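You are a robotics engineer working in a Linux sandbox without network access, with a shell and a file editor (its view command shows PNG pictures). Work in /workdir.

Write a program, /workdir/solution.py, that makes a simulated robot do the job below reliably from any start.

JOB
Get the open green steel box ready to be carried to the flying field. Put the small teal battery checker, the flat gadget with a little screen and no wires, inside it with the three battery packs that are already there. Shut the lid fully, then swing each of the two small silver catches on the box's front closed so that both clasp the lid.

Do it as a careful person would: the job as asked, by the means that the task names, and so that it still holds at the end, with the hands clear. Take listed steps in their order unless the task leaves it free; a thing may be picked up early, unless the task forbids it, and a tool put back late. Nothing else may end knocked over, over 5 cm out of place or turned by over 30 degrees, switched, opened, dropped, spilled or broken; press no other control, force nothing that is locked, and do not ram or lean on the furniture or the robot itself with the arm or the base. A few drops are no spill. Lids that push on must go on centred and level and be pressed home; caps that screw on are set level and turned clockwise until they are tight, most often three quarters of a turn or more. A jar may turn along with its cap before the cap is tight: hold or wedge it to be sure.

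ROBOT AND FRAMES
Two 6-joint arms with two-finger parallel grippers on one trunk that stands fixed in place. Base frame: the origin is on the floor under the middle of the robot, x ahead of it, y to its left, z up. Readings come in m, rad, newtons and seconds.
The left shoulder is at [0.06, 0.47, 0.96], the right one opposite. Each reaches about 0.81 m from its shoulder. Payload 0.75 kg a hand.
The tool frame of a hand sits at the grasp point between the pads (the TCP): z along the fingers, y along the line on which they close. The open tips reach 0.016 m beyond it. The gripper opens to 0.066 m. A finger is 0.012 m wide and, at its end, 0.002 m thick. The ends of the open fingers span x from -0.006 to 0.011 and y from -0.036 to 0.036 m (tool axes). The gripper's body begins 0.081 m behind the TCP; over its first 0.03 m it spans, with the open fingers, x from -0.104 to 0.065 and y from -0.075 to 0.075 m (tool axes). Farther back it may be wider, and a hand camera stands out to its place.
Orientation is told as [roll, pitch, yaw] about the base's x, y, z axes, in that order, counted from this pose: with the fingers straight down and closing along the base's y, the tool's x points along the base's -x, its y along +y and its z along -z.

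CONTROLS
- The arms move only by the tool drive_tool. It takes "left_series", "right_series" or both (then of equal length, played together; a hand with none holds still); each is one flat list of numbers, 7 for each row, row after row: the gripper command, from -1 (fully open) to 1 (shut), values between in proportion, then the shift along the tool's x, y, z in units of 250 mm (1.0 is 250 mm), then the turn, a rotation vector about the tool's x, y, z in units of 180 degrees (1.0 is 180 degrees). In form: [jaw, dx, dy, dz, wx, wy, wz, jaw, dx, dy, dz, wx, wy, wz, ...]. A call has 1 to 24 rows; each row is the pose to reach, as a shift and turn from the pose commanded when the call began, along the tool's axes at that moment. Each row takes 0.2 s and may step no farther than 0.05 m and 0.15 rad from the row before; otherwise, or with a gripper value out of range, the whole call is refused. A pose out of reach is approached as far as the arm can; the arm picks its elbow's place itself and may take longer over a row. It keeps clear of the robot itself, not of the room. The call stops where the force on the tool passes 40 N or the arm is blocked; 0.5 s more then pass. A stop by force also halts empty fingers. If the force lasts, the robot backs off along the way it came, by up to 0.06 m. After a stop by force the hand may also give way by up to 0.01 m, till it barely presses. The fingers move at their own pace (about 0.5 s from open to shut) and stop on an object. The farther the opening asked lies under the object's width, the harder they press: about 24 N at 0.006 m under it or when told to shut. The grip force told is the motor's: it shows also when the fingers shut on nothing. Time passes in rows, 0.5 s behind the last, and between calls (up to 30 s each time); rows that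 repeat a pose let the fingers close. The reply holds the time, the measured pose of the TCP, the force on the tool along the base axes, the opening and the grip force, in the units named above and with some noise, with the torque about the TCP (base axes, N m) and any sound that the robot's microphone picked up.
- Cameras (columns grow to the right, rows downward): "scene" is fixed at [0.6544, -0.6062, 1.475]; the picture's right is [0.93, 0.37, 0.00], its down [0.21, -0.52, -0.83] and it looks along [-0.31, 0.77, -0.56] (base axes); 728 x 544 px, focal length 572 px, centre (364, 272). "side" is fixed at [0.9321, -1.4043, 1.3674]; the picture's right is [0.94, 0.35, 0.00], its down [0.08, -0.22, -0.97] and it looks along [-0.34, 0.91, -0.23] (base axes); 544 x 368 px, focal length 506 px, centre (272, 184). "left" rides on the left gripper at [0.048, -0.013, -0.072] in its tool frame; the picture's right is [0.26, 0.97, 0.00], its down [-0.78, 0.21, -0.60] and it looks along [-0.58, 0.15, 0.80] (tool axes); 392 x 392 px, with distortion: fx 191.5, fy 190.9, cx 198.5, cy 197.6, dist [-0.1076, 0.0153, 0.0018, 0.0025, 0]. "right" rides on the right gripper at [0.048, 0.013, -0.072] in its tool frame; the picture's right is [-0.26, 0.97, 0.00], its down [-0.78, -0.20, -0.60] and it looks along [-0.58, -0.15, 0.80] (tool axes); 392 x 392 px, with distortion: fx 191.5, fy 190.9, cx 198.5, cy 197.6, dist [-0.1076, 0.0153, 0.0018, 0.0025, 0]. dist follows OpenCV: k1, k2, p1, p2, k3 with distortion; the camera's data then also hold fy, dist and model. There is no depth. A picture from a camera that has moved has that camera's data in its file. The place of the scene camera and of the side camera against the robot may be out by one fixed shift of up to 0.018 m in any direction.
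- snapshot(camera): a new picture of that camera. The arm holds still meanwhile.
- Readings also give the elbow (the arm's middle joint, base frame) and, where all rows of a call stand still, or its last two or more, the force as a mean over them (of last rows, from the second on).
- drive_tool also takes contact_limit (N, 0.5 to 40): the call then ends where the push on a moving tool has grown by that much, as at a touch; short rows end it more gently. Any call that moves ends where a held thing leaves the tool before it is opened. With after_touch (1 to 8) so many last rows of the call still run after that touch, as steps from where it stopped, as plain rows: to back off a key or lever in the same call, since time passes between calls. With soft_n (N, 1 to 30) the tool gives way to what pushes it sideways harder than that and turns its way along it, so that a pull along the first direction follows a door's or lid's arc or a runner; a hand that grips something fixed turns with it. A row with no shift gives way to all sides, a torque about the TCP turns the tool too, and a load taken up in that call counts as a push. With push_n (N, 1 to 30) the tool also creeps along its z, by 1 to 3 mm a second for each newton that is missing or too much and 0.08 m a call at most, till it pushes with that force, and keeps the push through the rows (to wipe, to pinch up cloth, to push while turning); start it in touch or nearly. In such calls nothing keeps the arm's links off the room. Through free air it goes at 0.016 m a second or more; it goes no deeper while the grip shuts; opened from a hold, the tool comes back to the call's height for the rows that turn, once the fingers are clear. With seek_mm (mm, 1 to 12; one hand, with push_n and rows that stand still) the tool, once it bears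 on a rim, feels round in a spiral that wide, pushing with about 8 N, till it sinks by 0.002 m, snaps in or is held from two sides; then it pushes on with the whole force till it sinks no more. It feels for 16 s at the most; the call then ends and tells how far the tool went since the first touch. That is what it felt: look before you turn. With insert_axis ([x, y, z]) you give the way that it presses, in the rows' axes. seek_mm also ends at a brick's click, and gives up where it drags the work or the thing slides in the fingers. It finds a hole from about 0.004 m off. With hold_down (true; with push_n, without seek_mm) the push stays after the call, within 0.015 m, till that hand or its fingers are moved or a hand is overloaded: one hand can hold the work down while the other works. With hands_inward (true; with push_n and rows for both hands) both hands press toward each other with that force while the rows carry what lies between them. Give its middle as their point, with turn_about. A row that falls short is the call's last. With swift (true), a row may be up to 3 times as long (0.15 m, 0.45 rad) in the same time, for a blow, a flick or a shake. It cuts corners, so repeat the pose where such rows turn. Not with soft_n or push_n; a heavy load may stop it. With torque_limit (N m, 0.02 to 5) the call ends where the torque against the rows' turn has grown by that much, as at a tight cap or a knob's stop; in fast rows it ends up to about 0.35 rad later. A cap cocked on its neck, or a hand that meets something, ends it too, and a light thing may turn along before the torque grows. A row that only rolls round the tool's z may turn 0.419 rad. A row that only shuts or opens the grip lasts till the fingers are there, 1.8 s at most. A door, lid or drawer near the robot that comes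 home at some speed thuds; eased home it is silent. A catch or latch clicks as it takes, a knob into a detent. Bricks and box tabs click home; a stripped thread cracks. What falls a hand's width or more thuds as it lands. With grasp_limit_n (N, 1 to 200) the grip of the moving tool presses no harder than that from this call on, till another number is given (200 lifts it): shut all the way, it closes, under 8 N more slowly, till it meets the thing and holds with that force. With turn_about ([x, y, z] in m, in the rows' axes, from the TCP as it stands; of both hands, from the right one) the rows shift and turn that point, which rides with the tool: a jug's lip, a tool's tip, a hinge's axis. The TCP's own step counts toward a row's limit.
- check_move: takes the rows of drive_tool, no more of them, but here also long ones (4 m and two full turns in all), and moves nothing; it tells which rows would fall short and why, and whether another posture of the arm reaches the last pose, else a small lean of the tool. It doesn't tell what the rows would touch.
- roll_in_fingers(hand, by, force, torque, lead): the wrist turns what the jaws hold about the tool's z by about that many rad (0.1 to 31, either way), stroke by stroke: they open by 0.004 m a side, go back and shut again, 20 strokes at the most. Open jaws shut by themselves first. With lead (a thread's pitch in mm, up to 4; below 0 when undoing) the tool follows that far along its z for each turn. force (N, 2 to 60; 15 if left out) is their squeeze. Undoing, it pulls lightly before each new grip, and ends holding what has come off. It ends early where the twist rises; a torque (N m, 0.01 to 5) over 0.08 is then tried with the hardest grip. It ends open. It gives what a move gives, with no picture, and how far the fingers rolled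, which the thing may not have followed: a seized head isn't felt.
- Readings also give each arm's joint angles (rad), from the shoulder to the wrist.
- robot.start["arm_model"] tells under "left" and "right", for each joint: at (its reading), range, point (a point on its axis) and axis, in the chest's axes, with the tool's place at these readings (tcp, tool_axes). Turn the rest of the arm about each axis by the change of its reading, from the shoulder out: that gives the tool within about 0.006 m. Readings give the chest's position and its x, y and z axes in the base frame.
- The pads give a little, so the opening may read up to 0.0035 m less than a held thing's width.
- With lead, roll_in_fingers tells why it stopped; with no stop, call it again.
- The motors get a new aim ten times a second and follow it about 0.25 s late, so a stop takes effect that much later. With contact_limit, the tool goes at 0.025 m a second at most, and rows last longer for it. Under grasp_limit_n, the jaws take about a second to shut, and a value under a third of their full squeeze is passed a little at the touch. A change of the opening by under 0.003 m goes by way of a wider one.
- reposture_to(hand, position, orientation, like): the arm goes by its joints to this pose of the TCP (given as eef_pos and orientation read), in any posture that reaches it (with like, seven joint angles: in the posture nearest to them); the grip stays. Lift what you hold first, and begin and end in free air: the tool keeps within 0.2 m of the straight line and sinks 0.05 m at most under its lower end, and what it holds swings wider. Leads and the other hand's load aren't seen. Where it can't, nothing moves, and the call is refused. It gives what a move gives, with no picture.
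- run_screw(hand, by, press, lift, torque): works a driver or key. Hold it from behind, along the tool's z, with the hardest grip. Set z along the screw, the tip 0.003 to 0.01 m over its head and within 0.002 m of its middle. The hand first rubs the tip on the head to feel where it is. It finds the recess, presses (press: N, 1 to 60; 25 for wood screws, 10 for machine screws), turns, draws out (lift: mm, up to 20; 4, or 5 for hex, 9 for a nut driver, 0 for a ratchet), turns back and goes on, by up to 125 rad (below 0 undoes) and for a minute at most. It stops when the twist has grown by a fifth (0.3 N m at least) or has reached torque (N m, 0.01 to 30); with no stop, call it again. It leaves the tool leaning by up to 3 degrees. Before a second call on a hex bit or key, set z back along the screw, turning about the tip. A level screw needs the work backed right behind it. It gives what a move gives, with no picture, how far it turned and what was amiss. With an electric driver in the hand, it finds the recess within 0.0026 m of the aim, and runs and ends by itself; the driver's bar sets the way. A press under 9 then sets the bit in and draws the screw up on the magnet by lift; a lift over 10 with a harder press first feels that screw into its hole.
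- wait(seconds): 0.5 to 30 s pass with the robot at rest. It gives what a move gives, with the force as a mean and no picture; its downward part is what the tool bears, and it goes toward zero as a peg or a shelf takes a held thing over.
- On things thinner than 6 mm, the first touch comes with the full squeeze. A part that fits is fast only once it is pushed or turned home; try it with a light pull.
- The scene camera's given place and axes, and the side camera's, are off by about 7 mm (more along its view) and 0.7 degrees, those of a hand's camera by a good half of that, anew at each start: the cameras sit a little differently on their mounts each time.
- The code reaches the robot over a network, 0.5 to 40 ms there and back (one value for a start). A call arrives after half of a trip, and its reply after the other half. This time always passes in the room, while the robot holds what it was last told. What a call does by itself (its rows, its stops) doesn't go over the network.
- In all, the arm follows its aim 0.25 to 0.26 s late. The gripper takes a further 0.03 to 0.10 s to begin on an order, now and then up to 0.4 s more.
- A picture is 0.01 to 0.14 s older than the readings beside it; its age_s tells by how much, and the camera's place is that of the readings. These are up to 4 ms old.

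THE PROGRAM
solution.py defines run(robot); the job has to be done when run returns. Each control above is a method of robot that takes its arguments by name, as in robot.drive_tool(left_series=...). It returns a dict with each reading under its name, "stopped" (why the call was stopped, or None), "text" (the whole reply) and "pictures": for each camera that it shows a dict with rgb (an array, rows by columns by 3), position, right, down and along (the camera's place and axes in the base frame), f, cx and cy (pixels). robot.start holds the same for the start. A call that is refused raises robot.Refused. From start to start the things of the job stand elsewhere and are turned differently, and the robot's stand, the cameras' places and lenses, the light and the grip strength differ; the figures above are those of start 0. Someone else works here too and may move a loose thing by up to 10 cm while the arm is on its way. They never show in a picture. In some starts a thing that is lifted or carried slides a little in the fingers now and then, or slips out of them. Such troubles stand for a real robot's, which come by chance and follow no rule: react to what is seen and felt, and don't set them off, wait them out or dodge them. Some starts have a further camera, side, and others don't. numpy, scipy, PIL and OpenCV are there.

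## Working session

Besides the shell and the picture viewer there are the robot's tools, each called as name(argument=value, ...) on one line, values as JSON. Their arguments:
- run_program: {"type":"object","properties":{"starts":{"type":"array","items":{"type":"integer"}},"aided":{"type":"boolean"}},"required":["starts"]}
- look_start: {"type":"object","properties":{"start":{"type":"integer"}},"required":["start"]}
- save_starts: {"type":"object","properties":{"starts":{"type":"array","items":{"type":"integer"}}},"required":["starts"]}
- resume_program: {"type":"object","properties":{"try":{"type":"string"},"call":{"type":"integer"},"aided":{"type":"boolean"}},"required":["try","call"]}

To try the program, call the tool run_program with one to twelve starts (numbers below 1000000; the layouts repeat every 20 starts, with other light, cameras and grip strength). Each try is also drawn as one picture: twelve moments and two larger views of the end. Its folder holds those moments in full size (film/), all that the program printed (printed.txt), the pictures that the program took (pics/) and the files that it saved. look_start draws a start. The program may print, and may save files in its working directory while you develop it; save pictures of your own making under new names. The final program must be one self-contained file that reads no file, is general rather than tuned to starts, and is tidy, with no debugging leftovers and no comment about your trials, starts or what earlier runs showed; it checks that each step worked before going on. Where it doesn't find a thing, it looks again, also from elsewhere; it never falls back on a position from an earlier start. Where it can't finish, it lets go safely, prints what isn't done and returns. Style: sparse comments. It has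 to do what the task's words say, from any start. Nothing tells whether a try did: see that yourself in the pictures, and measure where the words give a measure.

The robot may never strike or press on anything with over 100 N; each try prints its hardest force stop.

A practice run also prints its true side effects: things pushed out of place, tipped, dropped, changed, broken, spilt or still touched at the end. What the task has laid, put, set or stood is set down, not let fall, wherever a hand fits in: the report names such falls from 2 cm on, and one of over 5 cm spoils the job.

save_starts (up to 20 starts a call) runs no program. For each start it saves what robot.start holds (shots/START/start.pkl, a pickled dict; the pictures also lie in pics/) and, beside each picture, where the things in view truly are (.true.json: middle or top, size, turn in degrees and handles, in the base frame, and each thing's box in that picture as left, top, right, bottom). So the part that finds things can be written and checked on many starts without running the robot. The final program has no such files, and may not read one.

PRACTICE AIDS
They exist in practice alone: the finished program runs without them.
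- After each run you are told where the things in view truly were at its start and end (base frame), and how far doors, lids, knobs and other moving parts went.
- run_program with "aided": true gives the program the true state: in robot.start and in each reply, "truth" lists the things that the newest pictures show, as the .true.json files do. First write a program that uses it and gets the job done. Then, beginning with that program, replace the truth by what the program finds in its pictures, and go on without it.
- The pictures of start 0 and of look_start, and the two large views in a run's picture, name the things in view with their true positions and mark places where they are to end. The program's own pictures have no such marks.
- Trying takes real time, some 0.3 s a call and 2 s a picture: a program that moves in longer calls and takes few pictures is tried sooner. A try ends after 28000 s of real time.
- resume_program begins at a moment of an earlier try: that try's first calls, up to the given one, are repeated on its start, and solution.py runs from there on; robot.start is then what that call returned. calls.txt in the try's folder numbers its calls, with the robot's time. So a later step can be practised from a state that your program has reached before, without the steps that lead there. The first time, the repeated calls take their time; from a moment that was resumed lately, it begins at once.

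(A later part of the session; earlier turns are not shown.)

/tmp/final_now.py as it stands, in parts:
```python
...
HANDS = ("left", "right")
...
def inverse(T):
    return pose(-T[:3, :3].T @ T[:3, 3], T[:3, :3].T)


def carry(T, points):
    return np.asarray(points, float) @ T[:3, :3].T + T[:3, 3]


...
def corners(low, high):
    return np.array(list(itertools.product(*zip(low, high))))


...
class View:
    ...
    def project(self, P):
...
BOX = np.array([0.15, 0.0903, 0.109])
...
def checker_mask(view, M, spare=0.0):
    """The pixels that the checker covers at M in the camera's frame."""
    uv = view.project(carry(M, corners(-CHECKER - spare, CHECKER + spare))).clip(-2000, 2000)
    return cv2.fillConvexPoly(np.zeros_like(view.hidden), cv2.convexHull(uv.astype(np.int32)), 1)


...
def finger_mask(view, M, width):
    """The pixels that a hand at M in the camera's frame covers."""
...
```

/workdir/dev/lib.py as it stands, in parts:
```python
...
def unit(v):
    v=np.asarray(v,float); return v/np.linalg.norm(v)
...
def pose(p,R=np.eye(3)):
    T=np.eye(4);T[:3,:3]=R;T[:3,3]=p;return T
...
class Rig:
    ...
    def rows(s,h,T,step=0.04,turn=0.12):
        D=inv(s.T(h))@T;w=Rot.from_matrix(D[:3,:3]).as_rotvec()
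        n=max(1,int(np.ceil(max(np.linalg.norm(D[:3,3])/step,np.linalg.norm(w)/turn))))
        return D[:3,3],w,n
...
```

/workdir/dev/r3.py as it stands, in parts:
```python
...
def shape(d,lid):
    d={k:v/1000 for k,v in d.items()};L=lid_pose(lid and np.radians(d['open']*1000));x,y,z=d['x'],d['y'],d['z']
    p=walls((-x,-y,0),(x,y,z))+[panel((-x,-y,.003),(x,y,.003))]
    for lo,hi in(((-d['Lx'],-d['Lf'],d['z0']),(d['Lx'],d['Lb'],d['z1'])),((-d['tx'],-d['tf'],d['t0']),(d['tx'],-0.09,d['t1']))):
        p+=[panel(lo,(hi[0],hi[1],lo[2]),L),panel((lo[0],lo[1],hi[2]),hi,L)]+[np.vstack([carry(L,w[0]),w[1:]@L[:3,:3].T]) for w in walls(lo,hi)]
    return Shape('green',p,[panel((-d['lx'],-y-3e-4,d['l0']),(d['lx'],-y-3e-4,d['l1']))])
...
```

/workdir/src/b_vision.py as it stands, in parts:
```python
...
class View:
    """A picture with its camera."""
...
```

View /workdir/v/s.png

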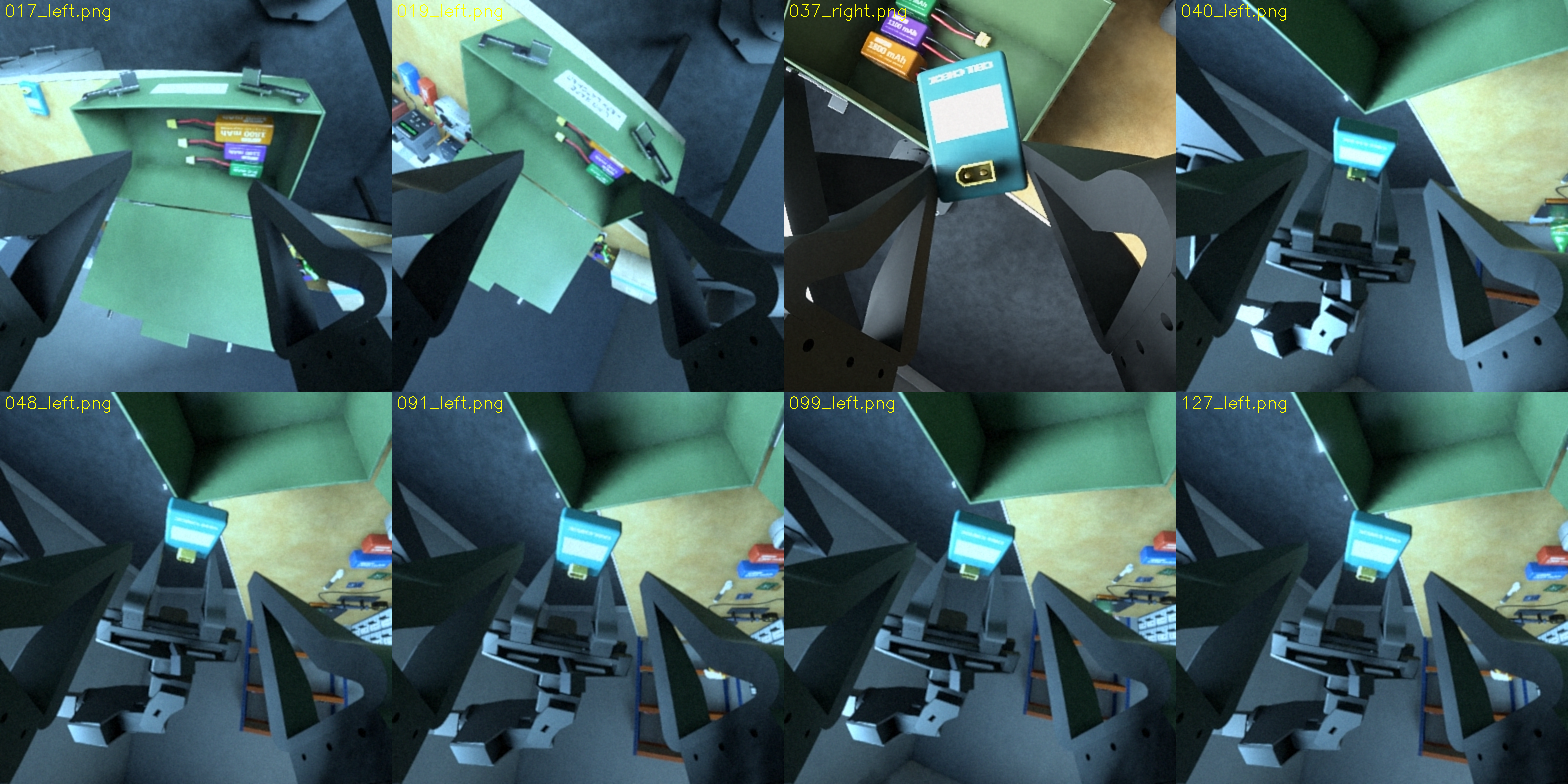

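```bash
cd /workdir && cat src/a_geom.py src/b_vision.py src/c_things.py src/c_zhand.py > /tmp/lib.py && cat > /tmp/t1.py <<'E'
import sys,json,glob;sys.path.insert(0,'/tmp')
from lib import *
def load(f):
    d=json.load(open(f[:-4]+'.json'));d['rgb']=cv2.imread(f)[:,:,::-1];return d
ims=[]
for n in ('040_left','048_left','037_right','017_left'):
    f=f'/workdir/runs/036_start117/pics/{n}.png';v=View(load(f))
    ims.append(np.vstack([cv2.imread(f),cv2.cvtColor(np.uint8(v.teal*255),8),cv2.cvtColor(np.uint8(v.green*255),8)]))
    s=cv2.GaussianBlur(v.rgb,(0,0),2)
    print(n,[s[y,x].round() for x,y in ((50,50),(190,150),(200,330),(30,230),(190,125),(190,200))])
cv2.imwrite('/workdir/v/s.png',np.hstack(ims))
E
python3 /tmp/t1.py; cat runs/036_start117/pics/040_left.json
```

```text
040_left [array([35., 58., 77.], dtype=float32), array([137., 252., 253.], dtype=float32), array([51., 74., 91.], dtype=float32), array([19., 32., 32.], dtype=float32), array([25., 68., 68.], dtype=float32), array([55., 78., 93.], dtype=float32)]
048_left [array([40., 64., 85.], dtype=float32), array([149., 239., 253.], dtype=float32), array([ 66.,  94., 112.], dtype=float32), array([14., 27., 26.], dtype=float32), array([ 97., 229., 251.], dtype=float32), array([52., 73., 88.], dtype=float32)]
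037_right [array([30., 39., 24.], dtype=float32), array([ 87., 184., 207.], dtype=float32), array([52., 61., 70.], dtype=float32), array([29., 34., 33.], dtype=float32), array([242., 240., 240.], dtype=float32), array([ 72.,  92., 103.], dtype=float32)]
017_left [array([ 68., 102., 124.], dtype=float32), array([ 93., 159., 137.], dtype=float32), array([117., 194., 183.], dtype=float32), array([45., 67., 80.], dtype=float32), array([54., 75., 77.], dtype=float32), array([104., 182., 154.], dtype=float32)]
{"position": [0.466, 0.1131, 1.0044], "right": [0.9632, 0.1895, -0.1905], "down": [0.2272, -0.1957, 0.9539], "along": [0.1434, -0.9622, -0.2315], "f": 191.5, "cx": 198.5, "cy": 197.6, "fy": 190.9, "dist": [-0.1076, 0.0153, 0.0018, 0.0025, 0], "model": "radial", "age_s": 0.104}
```

View /workdir/v/s.png

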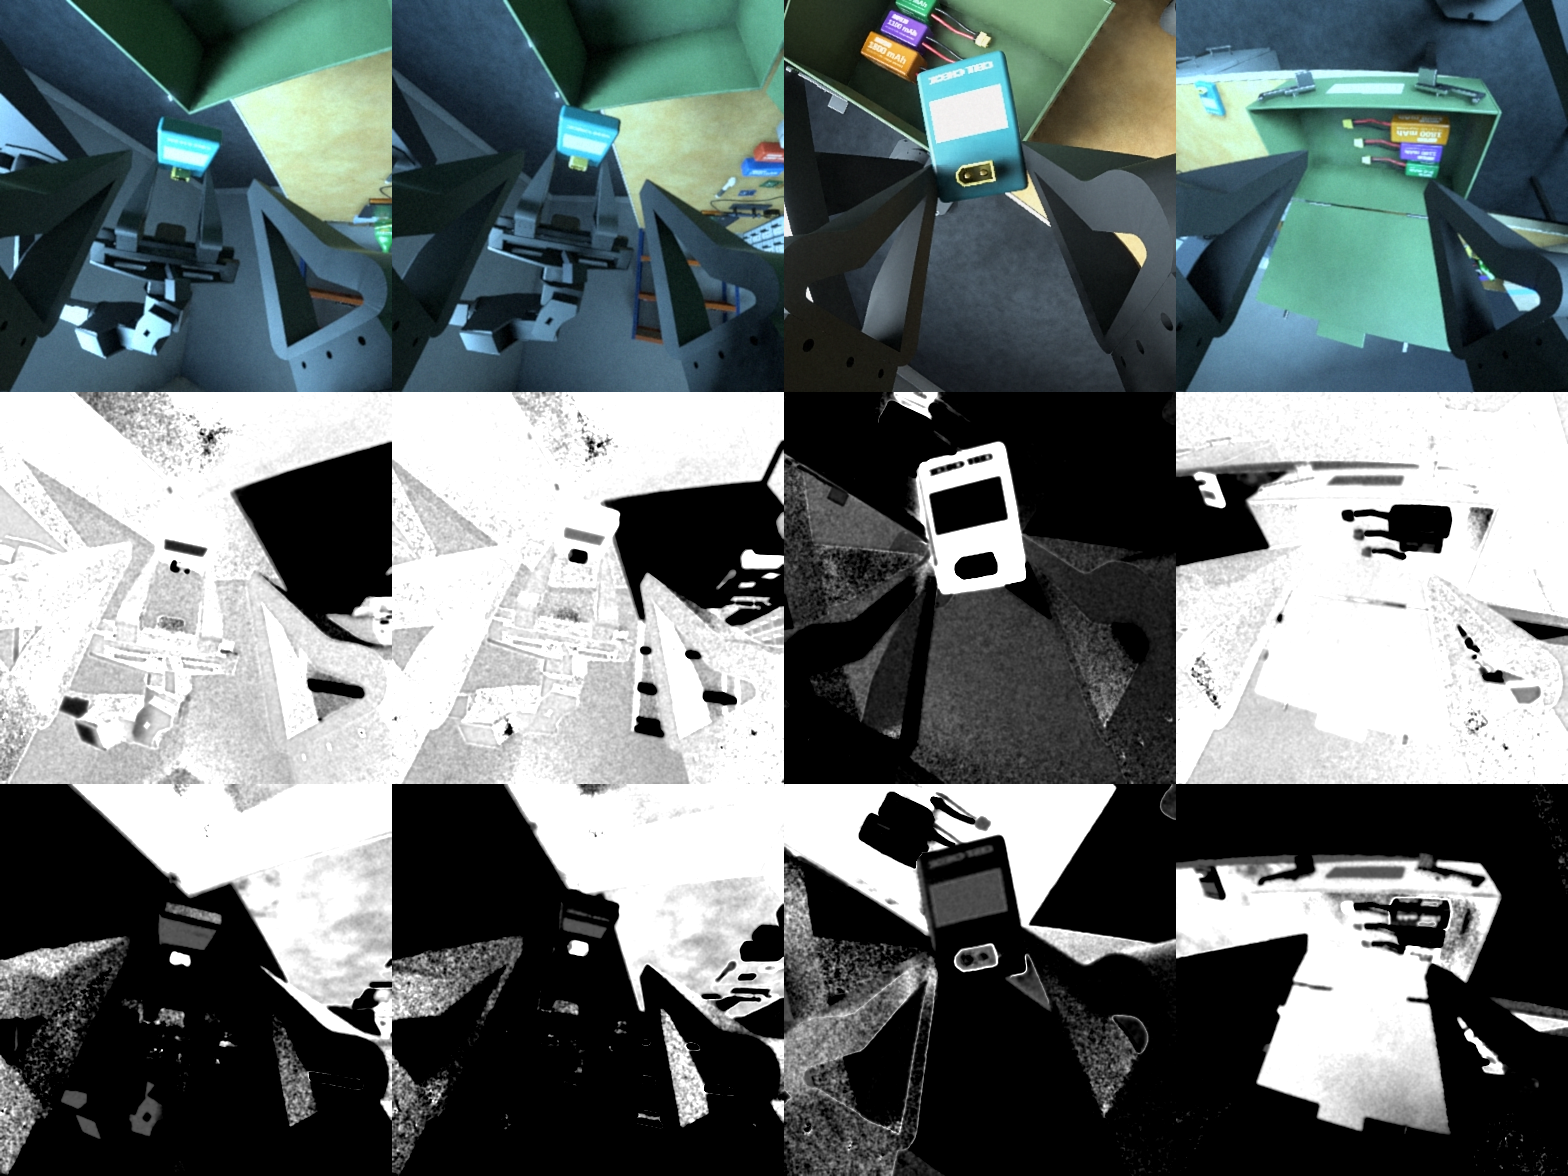

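```bash
cd /workdir && ls runs | wc -l; ls runs/*/pics/*.png | wc -l; ls shots | wc -l; ls shots | head -100 | tr '\n' ' '; ls runs | tr '\n' ' '; cat camvar.py; ls dev; nproc; df -h . | tail -1
```

```text
95
2452
20
0 1 10 11 12 13 14 15 16 17 18 19 2 3 4 5 6 7 8 9 002_start0 003_start0 004_start0 004_start8 005_start0 006_start0 007_start10 007_start6 008_start10 008_start16 008_start6 008_start7 009_start10 009_start18 009_start32 009_start7 010_start1 010_start6 010_start7 011_start7 012_start7 013_start11 013_start12 013_start2 013_start3 013_start4 014_start13 014_start15 014_start5 014_start8 014_start9 015_start20 015_start21 015_start27 015_start34 015_start36 015_start37 015_start38 015_start39 016_start30 016_start41 016_start46 017_start46 018_start22 018_start25 018_start28 018_start29 018_start30 018_start41 019_start100 019_start101 019_start102 019_start103 019_start104 019_start105 019_start106 019_start107 019_start108 019_start109 020_start104 020_start105 021_start104 022_start104 023_start105 024_start105 025_start104 026_start104 027_start104 028_start105 029_start42 029_start48 030_start42 030_start47 031_start42 031_start47 032_start44 032_start45 032_start49 033_start49 034_start49 035_start51 035_start53 035_start57 035_start58 036_start110 036_start111 036_start112 036_start113 036_start114 036_start115 036_start116 036_start117 036_start118 036_start119 037_start117 import pickle,numpy as np
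from scipy.spatial.transform import Rotation as Rot
np.set_printoptions(precision=3,suppress=True,linewidth=200)
R0=np.diag([-1.,1,-1])
for i in range(20):
    s=pickle.load(open(f'shots/{i}/start.pkl','rb'))
    P=s['pictures']
    out=[]
    for h in('left','right'):
        R=Rot.from_euler('xyz',s[h+'_orientation']).as_matrix()@R0
        c=P[h]
        out.append(f"{R.T@(c['position']-s[h+'_eef_pos'])} {R.T@c['along']} f{c['f']} {c['rgb'].shape[:2]}")
    print(i,*out,'| scene',P['scene']['position'],P['scene']['f'],'side',P['side']['position'] if 'side' in P else None)
print(s.keys())
a.py
again.py
base.py
c1.py
c2.py
c3.py
carry.py
cd.py
cur.py
e1.py
e2.py
e3.py
e4.py
e5.py
ed.py
f1.py
f2.py
f3.py
f4.py
fake.py
fall.py
feas.py
final_v1.py
final_v2.py
fr.npy
fr.py
fr2.pkl
fr2.py
fr3.py
gait.py
hl.py
hook.py
k1.py
kin.py
l1.py
l2.py
l3.py
lib.py
lookdown.py
ov.py
p1.py
p2.py
p3.py
p4.py
p5.py
p6.py
p7.py
piv.py
pivot.py
r1.py
r2.py
r3.py
replay.py
replay_hook.py
same.py
sheet.py
short.py
slip.py
src_before_tidy
st.py
t1.py
t10.py
t11.py
t2.py
t3.py
t4.py
t5.py
t6.py
t7.py
t8.py
t9.py
tr.py
vis.py
zoom.py
2
/dev/vda        252G  3.7G   78G   5% /
```

```bash
cd /workdir && cat > dev/wb1.py <<'E'
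import sys,json,glob,os,hashlib,pickle;sys.path.insert(0,'/tmp')
from lib import *
np.set_printoptions(precision=2,suppress=True,linewidth=220,floatmode='fixed')
def load(f):
    d=json.load(open(f[:-4]+'.json'));d['rgb']=cv2.imread(f)[:,:,::-1];return d
def lens(hand):
    s=1 if hand=='left' else -1
    return pose((0.048,-0.013*s,-0.072),np.column_stack([unit([0.26*s,.97,0]),unit([-.78,.205*s,-.6]),unit([-.58,.15*s,.8])]))
def fmask(v,hand,w=0.066):
    m=finger_mask(v,inverse(lens(hand)),w)
    return cv2.erode(m,np.ones((25,25)))>0
if __name__=='__main__':
    seen=set();rows=[]
    for d in sorted(glob.glob('runs/*')+glob.glob('shots/*')):
        for hand in HANDS:
            fs=sorted(glob.glob(f'{d}/pics/*_{hand}.png'))
            if not fs: continue
            h=hashlib.md5(open(fs[0],'rb').read()).hexdigest()
            if h in seen: continue
            seen.add(h)
            out=[]
            for f in fs[:6]:
                v=View(load(f));m=fmask(v,hand);L=np.log(cv2.GaussianBlur(v.rgb,(0,0),2)+6)
                out.append(np.r_[np.median((L[...,0]-L[...,1])[m]),np.median((L[...,2]-L[...,1])[m])])
            rows.append((d,hand,np.array(out)))
    rows.sort(key=lambda r:r[2][0,0])
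    for d,h,o in rows[:25]+rows[-25:]: print(d,h,*o)
    a=np.array([r[2][0] for r in rows]);print(len(a),a.mean(0),a.std(0))
E
python3 dev/wb1.py
```

```text
runs/036_start117 left [-0.37  0.19] [-0.38  0.16] [-0.40  0.16] [-0.38  0.18] [-0.37  0.05] [-0.44  0.12]
runs/037_start117 left [-0.36  0.19] [-0.39  0.16] [-0.40  0.16] [-0.39  0.18] [-0.37  0.06] [-0.44  0.12]
runs/009_start18 left [-0.18  0.15] [-0.19  0.11] [-0.18  0.13] [-0.18  0.14] [-0.16  0.12] [-0.17  0.13]
shots/18 left [-0.18  0.15]
runs/007_start10 left [-0.17  0.09]
runs/015_start36 left [-0.17  0.11] [-0.18  0.08] [-0.17  0.07] [-0.17  0.08] [-0.20  0.07] [-0.21  0.06]
runs/036_start110 left [-0.17  0.15]
runs/007_start6 left [-0.17  0.13] [-0.17  0.08] [-0.18  0.10] [-0.17  0.11] [-0.23  0.01] [-0.23  0.01]
runs/029_start48 right [-0.16  0.15] [-0.17  0.14] [-0.17  0.13] [-0.17  0.12] [-0.10  0.10] [-0.12  0.11]
runs/015_start36 right [-0.16  0.08] [-0.16  0.09] [-0.15  0.07] [-0.16  0.08] [-0.14  0.05] [-0.12  0.07]
runs/015_start20 right [-0.16  0.08] [-0.15  0.10] [-0.13  0.03] [-0.15  0.08] [-0.10  0.03] [-0.04 -0.04]
runs/036_start113 right [-0.16  0.13] [-0.14  0.04] [-0.16  0.10] [-0.18  0.08] [-0.11  0.02] [-0.13  0.04]
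runs/036_start119 right [-0.16  0.11] [-0.16  0.12] [-0.15  0.09] [-0.15  0.11] [-0.13  0.10] [-0.07  0.02]
runs/009_start18 right [-0.15  0.11] [-0.16  0.06] [-0.17  0.11] [-0.10  0.05] [-0.16  0.09] [-0.15  0.11]
shots/18 right [-0.15  0.11]
runs/019_start100 right [-0.15  0.11] [-0.09  0.07] [-0.13  0.08] [-0.15  0.11] [-0.09  0.06] [-0.01 -0.05]
runs/016_start30 left [-0.15  0.09]
runs/014_start13 left [-0.15  0.11] [-0.15  0.10] [-0.14  0.05] [-0.15  0.09] [-0.15  0.08] [-0.15  0.08]
runs/014_start15 right [-0.15  0.13] [-0.16  0.12] [-0.15  0.12] [-0.15  0.13] [-0.10  0.03] [-0.06  0.03]
runs/019_start103 right [-0.14  0.08] [-0.16  0.06] [-0.13  0.05] [-0.16  0.10] [-0.03 -0.04] [-0.00 -0.13]
runs/015_start20 left [-0.14  0.08] [-0.12  0.04] [-0.14  0.02] [-0.09  0.00] [-0.16  0.03] [-0.18  0.01]
runs/019_start101 right [-0.14  0.11] [-0.15  0.10] [-0.15  0.11] [-0.15  0.12] [-0.10  0.06] [-0.09  0.08]
runs/014_start15 left [-0.14  0.07] [-0.14  0.04] [-0.14  0.06] [-0.14  0.06] [-0.11  0.01] [-0.13  0.05]
runs/019_start104 right [-0.14  0.10] [-0.16  0.08] [-0.15  0.10] [-0.15  0.11] [-0.12  0.07] [-0.04 -0.04]
runs/013_start12 right [-0.14  0.13] [-0.14  0.13] [-0.14  0.11] [-0.14  0.10] [-0.04  0.02] [-0.01 -0.02]
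runs/036_start111 left [-0.08  0.09]
runs/032_start45 right [-0.08  0.04] [-0.08  0.03] [-0.08  0.05] [-0.07  0.05] [-0.03  0.01] [0.02 0.02]
runs/029_start42 right [-0.08  0.09] [-0.08  0.05] [-0.10  0.09] [-0.08  0.05] [-0.05  0.06] [-0.04  0.02]
runs/008_start7 left [-0.07  0.08] [-0.08  0.05] [-0.07  0.04] [-0.07  0.06]
runs/013_start11 left [-0.07  0.06]
runs/036_start115 right [-0.07  0.04] [-0.08  0.02] [-0.07  0.01] [-0.07  0.02] [ 0.03 -0.13] [ 0.04 -0.08]
runs/032_start44 left [-0.07  0.05] [-0.07  0.01] [-0.07  0.04] [-0.06  0.06] [-0.09  0.00] [-0.10  0.01]
runs/016_start46 right [-0.07  0.10] [-0.10  0.11] [-0.07  0.07] [-0.10  0.05] [-0.07  0.00] [ 0.04 -0.07]
runs/015_start34 right [-0.07  0.05] [-0.12  0.10] [-0.08  0.04] [-0.11  0.05] [-0.01 -0.01] [ 0.04 -0.09]
shots/19 right [-0.07  0.08]
runs/019_start105 left [-0.07  0.08] [-0.06  0.05] [-0.05  0.06] [-0.03  0.07] [-0.06  0.01] [-0.06  0.01]
runs/019_start106 right [-0.07  0.05] [-0.08  0.03] [-0.05  0.00] [-0.07 -0.04] [-0.00 -0.11] [ 0.06 -0.19]
runs/034_start49 right [-0.07  0.05] [-0.07  0.04] [-0.06  0.04] [-0.07  0.03]
runs/017_start46 left [-0.07  0.05] [-0.07  0.05] [-0.07  0.04] [-0.07  0.05] [-0.07  0.05] [-0.07  0.04]
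runs/032_start49 right [-0.07  0.05] [-0.04 -0.02] [-0.08  0.00] [-0.08 -0.00] [ 0.00 -0.05] [ 0.06 -0.13]
runs/019_start100 left [-0.07  0.07] [-0.04  0.04] [-0.05  0.03] [-0.02  0.02] [-0.07  0.03] [-0.07  0.03]
runs/028_start105 left [-0.06  0.10] [-0.06  0.05] [-0.05  0.06] [-0.03  0.07] [-0.06  0.04] [-0.06  0.03]
runs/024_start105 left [-0.06  0.10] [-0.06  0.05] [-0.05  0.06] [-0.03  0.07] [-0.07  0.04] [-0.09  0.02]
runs/018_start22 right [-0.06  0.06] [-0.05  0.04] [-0.09  0.06] [-0.08  0.06] [-0.05  0.03] [-0.03  0.00]
runs/028_start105 right [-0.06  0.08] [-0.06  0.04] [-0.06  0.06] [-0.06  0.06] [-0.02  0.04] [ 0.08 -0.02]
runs/024_start105 right [-0.06  0.08] [-0.06  0.04] [-0.06  0.06] [-0.06  0.06] [-0.02  0.04] [ 0.09 -0.02]
runs/019_start105 right [-0.06  0.08] [-0.07  0.04] [-0.06  0.06] [-0.06  0.06] [-0.02  0.03] [ 0.06 -0.01]
runs/019_start102 right [-0.06  0.08] [-0.09  0.07] [-0.11  0.09] [-0.10  0.03] [-0.06  0.06] [-0.04 -0.01]
runs/032_start44 right [-0.05  0.04] [-0.07  0.02] [-0.07  0.03] [-0.07  0.04] [-0.04  0.00] [ 0.02 -0.05]
runs/018_start25 right [-0.04  0.06] [-0.06  0.04] [-0.06  0.06] [-0.06  0.06] [-0.03  0.03] [ 0.06 -0.05]
146 [-0.11  0.09] [0.04 0.03]
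```

save_starts(starts=[1000,1001,1002,1003,1004,1005,1006,1007,1008,1009,1010,1011,1012,1013,1014,1015,1016,1017,1018,1019])

```text
shots/1000: start.pkl, pics/000_scene.true.json, pics/000_right.true.json, pics/000_left.true.json, pics/000_side.true.json
shots/1001: start.pkl, pics/000_scene.true.json, pics/000_right.true.json, pics/000_left.true.json, pics/000_side.true.json
shots/1002: start.pkl, pics/000_scene.true.json, pics/000_right.true.json, pics/000_left.true.json, pics/000_side.true.json
shots/1003: start.pkl, pics/000_scene.true.json, pics/000_right.true.json, pics/000_left.true.json, pics/000_side.true.json
shots/1004: start.pkl, pics/000_scene.true.json, pics/000_right.true.json, pics/000_left.true.json, pics/000_side.true.json
shots/1005: start.pkl, pics/000_scene.true.json, pics/000_right.true.json, pics/000_left.true.json, pics/000_side.true.json
shots/1006: start.pkl, pics/000_scene.true.json, pics/000_right.true.json, pics/000_left.true.json, pics/000_side.true.json
shots/1007: start.pkl, pics/000_scene.true.json, pics/000_right.true.json, pics/000_left.true.json, pics/000_side.true.json
shots/1008: start.pkl, pics/000_scene.true.json, pics/000_right.true.json, pics/000_left.true.json, pics/000_side.true.json
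shots/1009: start.pkl, pics/000_scene.true.json, pics/000_right.true.json, pics/000_left.true.json, pics/000_side.true.json
shots/1010: start.pkl, pics/000_scene.true.json, pics/000_right.true.json, pics/000_left.true.json, pics/000_side.true.json
shots/1011: start.pkl, pics/000_scene.true.json, pics/000_right.true.json, pics/000_left.true.json, pics/000_side.true.json
shots/1012: start.pkl, pics/000_scene.true.json, pics/000_right.true.json, pics/000_left.true.json, pics/000_side.true.json
shots/1013: start.pkl, pics/000_scene.true.json, pics/000_right.true.json, pics/000_left.true.json, pics/000_side.true.json
shots/1014: start.pkl, pics/000_scene.true.json, pics/000_right.true.json, pics/000_left.true.json, pics/000_side.true.json
shots/1015: start.pkl, pics/000_scene.true.json, pics/000_right.true.json, pics/000_left.true.json, pics/000_side.true.json
shots/1016: start.pkl, pics/000_scene.true.json, pics/000_right.true.json, pics/000_left.true.json, pics/000_side.true.json
shots/1017: start.pkl, pics/000_scene.true.json, pics/000_right.true.json, pics/000_left.true.json, pics/000_side.true.json
shots/1018: start.pkl, pics/000_scene.true.json, pics/000_right.true.json, pics/000_left.true.json, pics/000_side.true.json
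shots/1019: start.pkl, pics/000_scene.true.json, pics/000_right.true.json, pics/000_left.true.json, pics/000_side.true.json
```

save_starts(starts=[1020,1021,1022,1023,1024,1025,1026,1027,1028,1029,1030,1031,1032,1033,1034,1035,1036,1037,1038,1039])

```text
shots/1020: start.pkl, pics/000_scene.true.json, pics/000_right.true.json, pics/000_left.true.json, pics/000_side.true.json
shots/1021: start.pkl, pics/000_scene.true.json, pics/000_right.true.json, pics/000_left.true.json, pics/000_side.true.json
shots/1022: start.pkl, pics/000_scene.true.json, pics/000_right.true.json, pics/000_left.true.json, pics/000_side.true.json
shots/1023: start.pkl, pics/000_scene.true.json, pics/000_right.true.json, pics/000_left.true.json, pics/000_side.true.json
shots/1024: start.pkl, pics/000_scene.true.json, pics/000_right.true.json, pics/000_left.true.json, pics/000_side.true.json
shots/1025: start.pkl, pics/000_scene.true.json, pics/000_right.true.json, pics/000_left.true.json, pics/000_side.true.json
shots/1026: start.pkl, pics/000_scene.true.json, pics/000_right.true.json, pics/000_left.true.json, pics/000_side.true.json
shots/1027: start.pkl, pics/000_scene.true.json, pics/000_right.true.json, pics/000_left.true.json, pics/000_side.true.json
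shots/1028: start.pkl, pics/000_scene.true.json, pics/000_right.true.json, pics/000_left.true.json, pics/000_side.true.json
shots/1029: start.pkl, pics/000_scene.true.json, pics/000_right.true.json, pics/000_left.true.json, pics/000_side.true.json
shots/1030: start.pkl, pics/000_scene.true.json, pics/000_right.true.json, pics/000_left.true.json, pics/000_side.true.json
shots/1031: start.pkl, pics/000_scene.true.json, pics/000_right.true.json, pics/000_left.true.json, pics/000_side.true.json
shots/1032: start.pkl, pics/000_scene.true.json, pics/000_right.true.json, pics/000_left.true.json, pics/000_side.true.json
shots/1033: start.pkl, pics/000_scene.true.json, pics/000_right.true.json, pics/000_left.true.json, pics/000_side.true.json
shots/1034: start.pkl, pics/000_scene.true.json, pics/000_right.true.json, pics/000_left.true.json, pics/000_side.true.json
shots/1035: start.pkl, pics/000_scene.true.json, pics/000_right.true.json, pics/000_left.true.json, pics/000_side.true.json
shots/1036: start.pkl, pics/000_scene.true.json, pics/000_right.true.json, pics/000_left.true.json, pics/000_side.true.json
shots/1037: start.pkl, pics/000_scene.true.json, pics/000_right.true.json, pics/000_left.true.json, pics/000_side.true.json
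shots/1038: start.pkl, pics/000_scene.true.json, pics/000_right.true.json, pics/000_left.true.json, pics/000_side.true.json
shots/1039: start.pkl, pics/000_scene.true.json, pics/000_right.true.json, pics/000_left.true.json, pics/000_side.true.json
```

save_starts(starts=[1040,1041,1042,1043,1044,1045,1046,1047,1048,1049,1050,1051,1052,1053,1054,1055,1056,1057,1058,1059])

```text
shots/1040: start.pkl, pics/000_scene.true.json, pics/000_right.true.json, pics/000_left.true.json, pics/000_side.true.json
shots/1041: start.pkl, pics/000_scene.true.json, pics/000_right.true.json, pics/000_left.true.json, pics/000_side.true.json
shots/1042: start.pkl, pics/000_scene.true.json, pics/000_right.true.json, pics/000_left.true.json, pics/000_side.true.json
shots/1043: start.pkl, pics/000_scene.true.json, pics/000_right.true.json, pics/000_left.true.json, pics/000_side.true.json
shots/1044: start.pkl, pics/000_scene.true.json, pics/000_right.true.json, pics/000_left.true.json, pics/000_side.true.json
shots/1045: start.pkl, pics/000_scene.true.json, pics/000_right.true.json, pics/000_left.true.json, pics/000_side.true.json
shots/1046: start.pkl, pics/000_scene.true.json, pics/000_right.true.json, pics/000_left.true.json, pics/000_side.true.json
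shots/1047: start.pkl, pics/000_scene.true.json, pics/000_right.true.json, pics/000_left.true.json, pics/000_side.true.json
shots/1048: start.pkl, pics/000_scene.true.json, pics/000_right.true.json, pics/000_left.true.json, pics/000_side.true.json
shots/1049: start.pkl, pics/000_scene.true.json, pics/000_right.true.json, pics/000_left.true.json, pics/000_side.true.json
shots/1050: start.pkl, pics/000_scene.true.json, pics/000_right.true.json, pics/000_left.true.json, pics/000_side.true.json
shots/1051: start.pkl, pics/000_scene.true.json, pics/000_right.true.json, pics/000_left.true.json, pics/000_side.true.json
shots/1052: start.pkl, pics/000_scene.true.json, pics/000_right.true.json, pics/000_left.true.json, pics/000_side.true.json
shots/1053: start.pkl, pics/000_scene.true.json, pics/000_right.true.json, pics/000_left.true.json, pics/000_side.true.json
shots/1054: start.pkl, pics/000_scene.true.json, pics/000_right.true.json, pics/000_left.true.json, pics/000_side.true.json
shots/1055: start.pkl, pics/000_scene.true.json, pics/000_right.true.json, pics/000_left.true.json, pics/000_side.true.json
shots/1056: start.pkl, pics/000_scene.true.json, pics/000_right.true.json, pics/000_left.true.json, pics/000_side.true.json
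shots/1057: start.pkl, pics/000_scene.true.json, pics/000_right.true.json, pics/000_left.true.json, pics/000_side.true.json
shots/1058: start.pkl, pics/000_scene.true.json, pics/000_right.true.json, pics/000_left.true.json, pics/000_side.true.json
shots/1059: start.pkl, pics/000_scene.true.json, pics/000_right.true.json, pics/000_left.true.json, pics/000_side.true.json
```

save_starts(starts=[1060,1061,1062,1063,1064,1065,1066,1067,1068,1069,1070,1071,1072,1073,1074,1075,1076,1077,1078,1079])

```text
shots/1060: start.pkl, pics/000_scene.true.json, pics/000_right.true.json, pics/000_left.true.json, pics/000_side.true.json
shots/1061: start.pkl, pics/000_scene.true.json, pics/000_right.true.json, pics/000_left.true.json, pics/000_side.true.json
shots/1062: start.pkl, pics/000_scene.true.json, pics/000_right.true.json, pics/000_left.true.json, pics/000_side.true.json
shots/1063: start.pkl, pics/000_scene.true.json, pics/000_right.true.json, pics/000_left.true.json, pics/000_side.true.json
shots/1064: start.pkl, pics/000_scene.true.json, pics/000_right.true.json, pics/000_left.true.json, pics/000_side.true.json
shots/1065: start.pkl, pics/000_scene.true.json, pics/000_right.true.json, pics/000_left.true.json, pics/000_side.true.json
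shots/1066: start.pkl, pics/000_scene.true.json, pics/000_right.true.json, pics/000_left.true.json, pics/000_side.true.json
shots/1067: start.pkl, pics/000_scene.true.json, pics/000_right.true.json, pics/000_left.true.json, pics/000_side.true.json
shots/1068: start.pkl, pics/000_scene.true.json, pics/000_right.true.json, pics/000_left.true.json, pics/000_side.true.json
shots/1069: start.pkl, pics/000_scene.true.json, pics/000_right.true.json, pics/000_left.true.json, pics/000_side.true.json
shots/1070: start.pkl, pics/000_scene.true.json, pics/000_right.true.json, pics/000_left.true.json, pics/000_side.true.json
shots/1071: start.pkl, pics/000_scene.true.json, pics/000_right.true.json, pics/000_left.true.json, pics/000_side.true.json
shots/1072: start.pkl, pics/000_scene.true.json, pics/000_right.true.json, pics/000_left.true.json, pics/000_side.true.json
shots/1073: start.pkl, pics/000_scene.true.json, pics/000_right.true.json, pics/000_left.true.json, pics/000_side.true.json
shots/1074: start.pkl, pics/000_scene.true.json, pics/000_right.true.json, pics/000_left.true.json, pics/000_side.true.json
shots/1075: start.pkl, pics/000_scene.true.json, pics/000_right.true.json, pics/000_left.true.json, pics/000_side.true.json
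shots/1076: start.pkl, pics/000_scene.true.json, pics/000_right.true.json, pics/000_left.true.json, pics/000_side.true.json
shots/1077: start.pkl, pics/000_scene.true.json, pics/000_right.true.json, pics/000_left.true.json, pics/000_side.true.json
shots/1078: start.pkl, pics/000_scene.true.json, pics/000_right.true.json, pics/000_left.true.json, pics/000_side.true.json
shots/1079: start.pkl, pics/000_scene.true.json, pics/000_right.true.json, pics/000_left.true.json, pics/000_side.true.json
```

```bash
cd /workdir && cat > dev/wb2.py <<'E'
from dev.wb1 import *
seen=set();rows={}
for d in sorted(glob.glob('runs/*')+glob.glob('shots/*')):
    n=d.split('start')[-1].split('/')[-1]
    for cam in ('left','right','scene','side'):
        f=f'{d}/pics/000_{cam}.png'
        if not os.path.exists(f) or (n,cam) in seen: continue
        seen.add((n,cam))
        v=View(load(f));S=cv2.GaussianBlur(v.rgb,(0,0),2);L=np.log(S+6)
        m=fmask(v,cam) if cam in HANDS else np.ones(L.shape[:2],bool)
        g=v.rgb.mean(2)
        grain=np.median(np.abs(g-cv2.GaussianBlur(g,(0,0),1.5))[m])
        sharp=np.percentile(np.abs(cv2.Laplacian(cv2.GaussianBlur(g,(0,0),.7),-1)),99.5)/np.percentile(np.abs(cv2.Laplacian(cv2.GaussianBlur(g,(0,0),2.5),-1)),99.5)
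        rows.setdefault('hand' if cam in HANDS else cam,[]).append((n+cam[0],np.array([np.median((L[...,0]-L[...,1])[m]),np.median((L[...,2]-L[...,1])[m]),np.median(S[m][:,1]),g.mean(),(v.rgb.max(2)>252).mean(),grain,sharp])))
for k,r in rows.items():
    a=np.array([x[1] for x in r]);print(k,len(a),'med',np.median(a,0),'sd',a.std(0))
    for j,name in enumerate('r-g b-g level mean clipped grain sharp'.split()):
        o=np.argsort(a[:,j]);print('  ',name,*['%s:%.2f'%(r[i][0],a[i,j]) for i in o[:5]],'...',*['%s:%.2f'%(r[i][0],a[i,j]) for i in o[-5:]])
E
python3 -m dev.wb2
```

```text
hand 292 med [-0.11  0.09 50.75 91.37  0.00  0.95  6.25] sd [ 0.04  0.03 15.30 12.31  0.02  0.36  1.35]
   r-g 117l:-0.37 1022l:-0.29 1019l:-0.19 1048l:-0.18 18l:-0.18 ... 1064r:-0.05 25r:-0.04 1004l:-0.04 1034r:-0.03 1058l:-0.03
   b-g 1034r:0.02 38l:0.02 1004l:0.02 1072r:0.03 14l:0.03 ... 8r:0.16 1022l:0.16 1041r:0.17 1024r:0.17 117l:0.19
   level 0r:24.99 44l:25.52 1042r:25.80 4r:25.83 1039r:26.01 ... 1018r:92.76 1070l:97.09 1058l:99.40 38r:103.03 1035r:115.83
   mean 34r:58.20 57r:63.79 1005r:64.27 4r:65.39 105r:65.66 ... 1058l:120.41 1011r:121.47 1035r:122.94 1047l:124.46 51r:129.90
   clipped 34r:0.00 1053r:0.00 1055r:0.00 46r:0.00 1051l:0.00 ... 112l:0.11 1071l:0.11 1058l:0.12 1011r:0.14 1047l:0.15
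   grain 21l:0.51 58l:0.54 1056l:0.54 100l:0.55 102r:0.55 ... 1061r:1.73 1013r:1.74 114l:1.75 41l:1.88 119r:2.05
   sharp 1057l:3.85 8l:3.89 1028r:3.91 28r:3.91 1015r:3.95 ... 1027l:9.33 1019l:9.34 1043l:9.38 4r:9.48 103r:9.50
scene 146 med [-0.11  0.09 76.64 87.76  0.01  1.35  9.69] sd [ 0.03  0.03 15.43 13.26  0.03  0.37  1.57]
   r-g 1038s:-0.19 1056s:-0.19 1071s:-0.19 1067s:-0.18 1023s:-0.18 ... 10s:-0.04 111s:-0.04 1065s:-0.03 1055s:-0.03 1058s:0.01
   b-g 58s:-0.05 38s:-0.01 1058s:0.01 1065s:0.02 14s:0.02 ... 102s:0.14 1067s:0.15 113s:0.15 1023s:0.16 1077s:0.16
   level 57s:51.02 4s:53.46 104s:53.62 1074s:55.65 1062s:56.27 ... 1000s:109.18 1027s:110.53 6s:123.77 1071s:138.86 14s:146.26
   mean 57s:61.03 1004s:66.37 1076s:67.43 1029s:68.59 1062s:69.18 ... 1005s:120.44 1027s:123.87 6s:128.75 14s:133.06 1071s:138.82
   clipped 1s:0.00 1021s:0.00 1017s:0.00 1025s:0.00 1033s:0.00 ... 1066s:0.10 25s:0.12 1005s:0.13 1034s:0.14 1071s:0.23
   grain 1013s:0.75 1064s:0.76 39s:0.81 113s:0.82 8s:0.85 ... 13s:2.11 37s:2.11 42s:2.22 22s:2.26 1065s:2.26
   sharp 1070s:7.18 1025s:7.18 113s:7.23 1009s:7.40 45s:7.44 ... 3s:12.67 16s:12.70 106s:12.85 1053s:12.89 1073s:12.89
side 146 med [-0.12  0.11 78.19 90.03  0.01  1.22  9.58] sd [ 0.03  0.02 13.82 11.18  0.03  0.39  1.68]
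   r-g 16s:-0.24 1001s:-0.21 112s:-0.20 27s:-0.20 1056s:-0.17 ... 1028s:-0.07 47s:-0.07 1073s:-0.06 1024s:-0.05 1020s:-0.04
   b-g 1038s:0.05 114s:0.06 1003s:0.06 1029s:0.06 38s:0.06 ... 1068s:0.15 109s:0.15 1043s:0.15 1012s:0.16 1066s:0.16
   level 1013s:53.48 58s:53.98 1014s:56.43 18s:57.83 109s:58.50 ... 37s:103.32 28s:111.33 36s:115.34 1067s:120.04 110s:122.34
   mean 1033s:67.57 1025s:71.49 57s:72.09 20s:72.30 1013s:73.07 ... 1019s:113.99 1017s:114.60 116s:115.39 110s:116.41 28s:118.07
   clipped 2s:0.00 1011s:0.00 38s:0.00 20s:0.00 9s:0.00 ... 1053s:0.10 18s:0.10 17s:0.10 119s:0.12 1047s:0.13
   grain 1020s:0.68 41s:0.69 1074s:0.70 1031s:0.70 42s:0.71 ... 103s:1.99 1061s:2.02 1s:2.12 7s:2.16 3s:2.24
   sharp 1043s:6.89 2s:6.95 9s:6.96 1008s:7.02 1079s:7.19 ... 1032s:13.13 1046s:13.13 115s:13.19 1025s:13.28 36s:13.58
```

```bash
cd /workdir && python3 -c "
import cv2,numpy as np
fs=['runs/036_start117/pics/000_left.png','shots/1017/pics/000_left.png','shots/1022/pics/000_left.png','shots/1002/pics/000_left.png','shots/16/pics/000_side.png','shots/1016/pics/000_side.png','shots/1058/pics/000_left.png','shots/1058/pics/000_scene.png']
ims=[cv2.resize(cv2.imread(f),(392,392)) for f in fs]
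cv2.imwrite('v/s.png',np.vstack([np.hstack(ims[:4]),np.hstack(ims[4:])]))"
```

```text
(no output)
```

View /workdir/v/s.png

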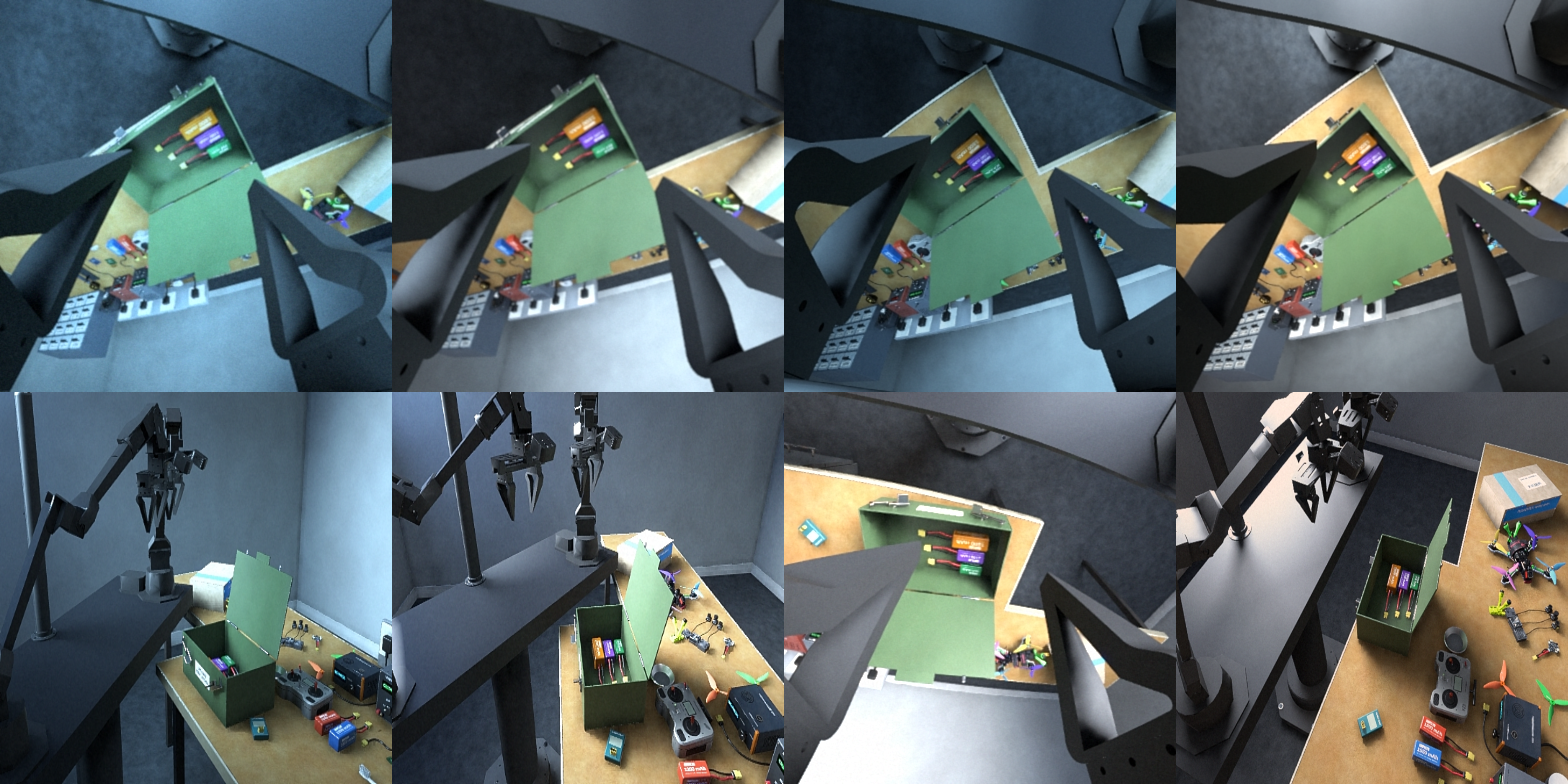

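```bash
cd /workdir && cat dev/ed.py && cat dev/piv.py | head -40 && ls runs/*/notes.pkl | wc -l && grep -n "View(" src/*.py && grep -n "\.rgb" src/*.py
```

```text
def sub(f,a,b):
    f='/workdir/src/'+f;s=open(f).read();assert s.count(a)==1,(f,a,s.count(a));open(f,'w').write(s.replace(a,b))
def between(f,a,b,new):
    f='/workdir/src/'+f;s=open(f).read();i=s.index(a);j=s.index(b,i) if b else len(s);open(f,'w').write(s[:i]+new+s[j:])
"""test the multi-start fit on all stored held views"""
import glob,pickle,sys,os,numpy as np,time
from multiprocessing import Pool
ns={'note':lambda *a:None};exec(''.join(open(f).read() for f in sorted(glob.glob('/workdir/src/*.py'))),ns);globals().update(ns)
def one(d):
    out=[]
    try: st,log=pickle.load(open(d+'/log.pkl','rb'));N=pickle.load(open(d+'/notes.pkl','rb'))
    except Exception: return out
    for e in N:
        if e[1]!='held' or len(e)<6: continue
        n,_,M,vp,hid,M0=e[:6];r=log[n-1][2];pic=list(r['pictures'].values())[0]
        v=View(pic);v.hidden=hid.astype(np.float32);own=np.linalg.norm(M0[:3,3])<0.125 and log[n-1][1]['camera']==[ 'left' if 'left_series' in l[1] else 'right' for l in log[:n] if l[0]=='drive_tool' and list(l[1].values())[0][0]>.9][-1]
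        prior=spreads(0.05,.2,.2,.008,.003,.005) if own else spreads(.06,.15,.06,.008,.008,.008)
        ax=np.array([-.0165,0,.002]);t=time.time()
        fits=[Fit(v,checker_shape(),M0@pose(ax,turn(Y*a))@pose(-ax),prior,.08) for a in np.arange(0,1.8,.2)]
        sc=[teal_within(v,f.M)*(f.share+.05*(k==0))/100 for k,f in enumerate(fits)];b=int(np.argmax(sc))
        if fits[0].share<.85 or b: out.append('%s %d own=%d first %.2f/%d best %d %.2f/%d ang %.0f  %s %.1fs'%(os.path.basename(d),n,own,fits[0].share,fits[0].count,b,fits[b].share,fits[b].count,np.degrees(twist(inverse(M0)@fits[b].M)[1]),np.round(sc).astype(int),time.time()-t))
    return out
if __name__=='__main__':
    with Pool(os.cpu_count()) as p:
        for o in p.map(one,sorted(glob.glob('/workdir/runs/01[3-8]*')+glob.glob('/workdir/runs/024*'))): print(*o,sep='\n') if o else 0
66
src/e_arm.py:28:        self.lens = inverse(self.reading(robot.start)) @ View(robot.start["pictures"][hand]).pose
src/e_arm.py:83:        view = View(self.robot.snapshot(camera=self.hand)["pictures"][self.hand])
src/g_job.py:26:        self.views = [arm.place_view(View(pictures[arm.hand])) for arm in self.arms]
src/g_job.py:27:        self.views += [View(picture) for name, picture in pictures.items() if name not in HANDS]
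src/g_job.py:34:        return [View(self.robot.snapshot(camera=name)["pictures"][name]) for name in names]
src/b_vision.py:7:        self.rgb = np.asarray(picture["rgb"], np.float32)[:, :, :3]
src/b_vision.py:8:        self.size = np.array(self.rgb.shape[1::-1])
src/b_vision.py:14:        self.hidden = np.zeros(self.rgb.shape[:2], np.float32)
src/b_vision.py:16:        smooth = cv2.GaussianBlur(self.rgb, (0, 0), 0.8)
```

```bash
cd /workdir && cat > dev/wb3.py <<'E'
from dev.wb1 import *
# colours of box and checker in fitted views, against cast estimates from the start picture
def casts(pic,hand):
    v=View(pic);S=cv2.GaussianBlur(v.rgb,(0,0),2);L=np.log(S+6);C=(L-L[...,1:2])[...,::2]
    a=np.median(C[fmask(v,hand)],0);b=np.median(C.reshape(-1,2),0)
    c=b;F=C.reshape(-1,2)[::7]
    for _ in range(5): c=F[np.linalg.norm(F-c,axis=1)<.08].mean(0)
    return np.r_[a,b,c]
rows=[];seen=set()
for d in sorted(glob.glob('runs/*')):
    try: st,log=pickle.load(open(d+'/log.pkl','rb'));N=pickle.load(open(d+'/notes.pkl','rb'))
    except Exception: continue
    n0=d.split('start')[-1]
    for hand in HANDS:
        f=f'{d}/pics/000_{hand}.png'
        if (n0,hand) in seen or not os.path.exists(f): continue
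        bx=[];ck=[]
        for e in N:
            if not 0<e[0]<=len(log) or log[e[0]-1][1].get('camera')!=hand: continue
            v=View(log[e[0]-1][2]['pictures'][hand]);S=cv2.GaussianBlur(v.rgb,(0,0),1);L=np.log(S+6);C=(L-L[...,1:2])[...,::2]
            ok=(S.max(2)<245)&(S[...,1]>40)
            if e[1]=='box' and len(bx)<3:
                uv=v.project(carry(e[2],corners(BOX*[-1,-1,0],BOX))).clip(-2000,2000)
                m=(cv2.fillConvexPoly(np.zeros_like(v.hidden),cv2.convexHull(uv.astype(np.int32)),1)>0)&ok&(finger_mask(v,inverse(lens(hand)),.066)==0)
                if m.sum()>3000: bx.append(np.median(C[m],0))
            if e[1] in('held','lying'):
                m=(checker_mask(v,e[2],-.002)>0)&ok&(v.teal>.45)
                if m.sum()>300: ck.append(np.median(C[m],0))
        if bx and ck: seen.add((n0,hand));rows.append((n0+hand[0],np.r_[casts(load(f),hand),np.median(bx,0),np.median(ck,0)]))
A=np.array([r[1] for r in rows]);nm=np.array([r[0] for r in rows]);print(len(A));print('mean',A.mean(0));print('sd',A.std(0));print('117',A[nm=='117l'])
B=A[nm!='117l']
for name,k in(('fingers',0),('median',2),('mode',4)):
    for g in (0,.5,1): print(name,g,'box sd',(B[:,6:8]-g*B[:,k:k+2]).std(0)*100,'checker sd',(B[:,8:10]-g*B[:,k:k+2]).std(0)*100)
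E
python3 -m dev.wb3
```

```text
70
mean [-0.11  0.09 -0.12  0.09 -0.12  0.11 -0.30 -0.23 -0.66  0.13]
sd [0.03 0.03 0.03 0.03 0.03 0.03 0.03 0.03 0.08 0.02]
117 []
fingers 0 box sd [2.98 3.25] checker sd [7.95 2.47]
fingers 0.5 box sd [1.78 2.25] checker sd [7.41 1.59]
fingers 1 box sd [1.41 1.90] checker sd [7.15 1.73]
median 0 box sd [2.98 3.25] checker sd [7.95 2.47]
median 0.5 box sd [1.94 2.41] checker sd [7.48 1.55]
median 1 box sd [1.50 2.28] checker sd [7.24 1.71]
mode 0 box sd [2.98 3.25] checker sd [7.95 2.47]
mode 0.5 box sd [1.90 2.40] checker sd [7.49 1.54]
mode 1 box sd [1.44 2.14] checker sd [7.25 1.52]
```

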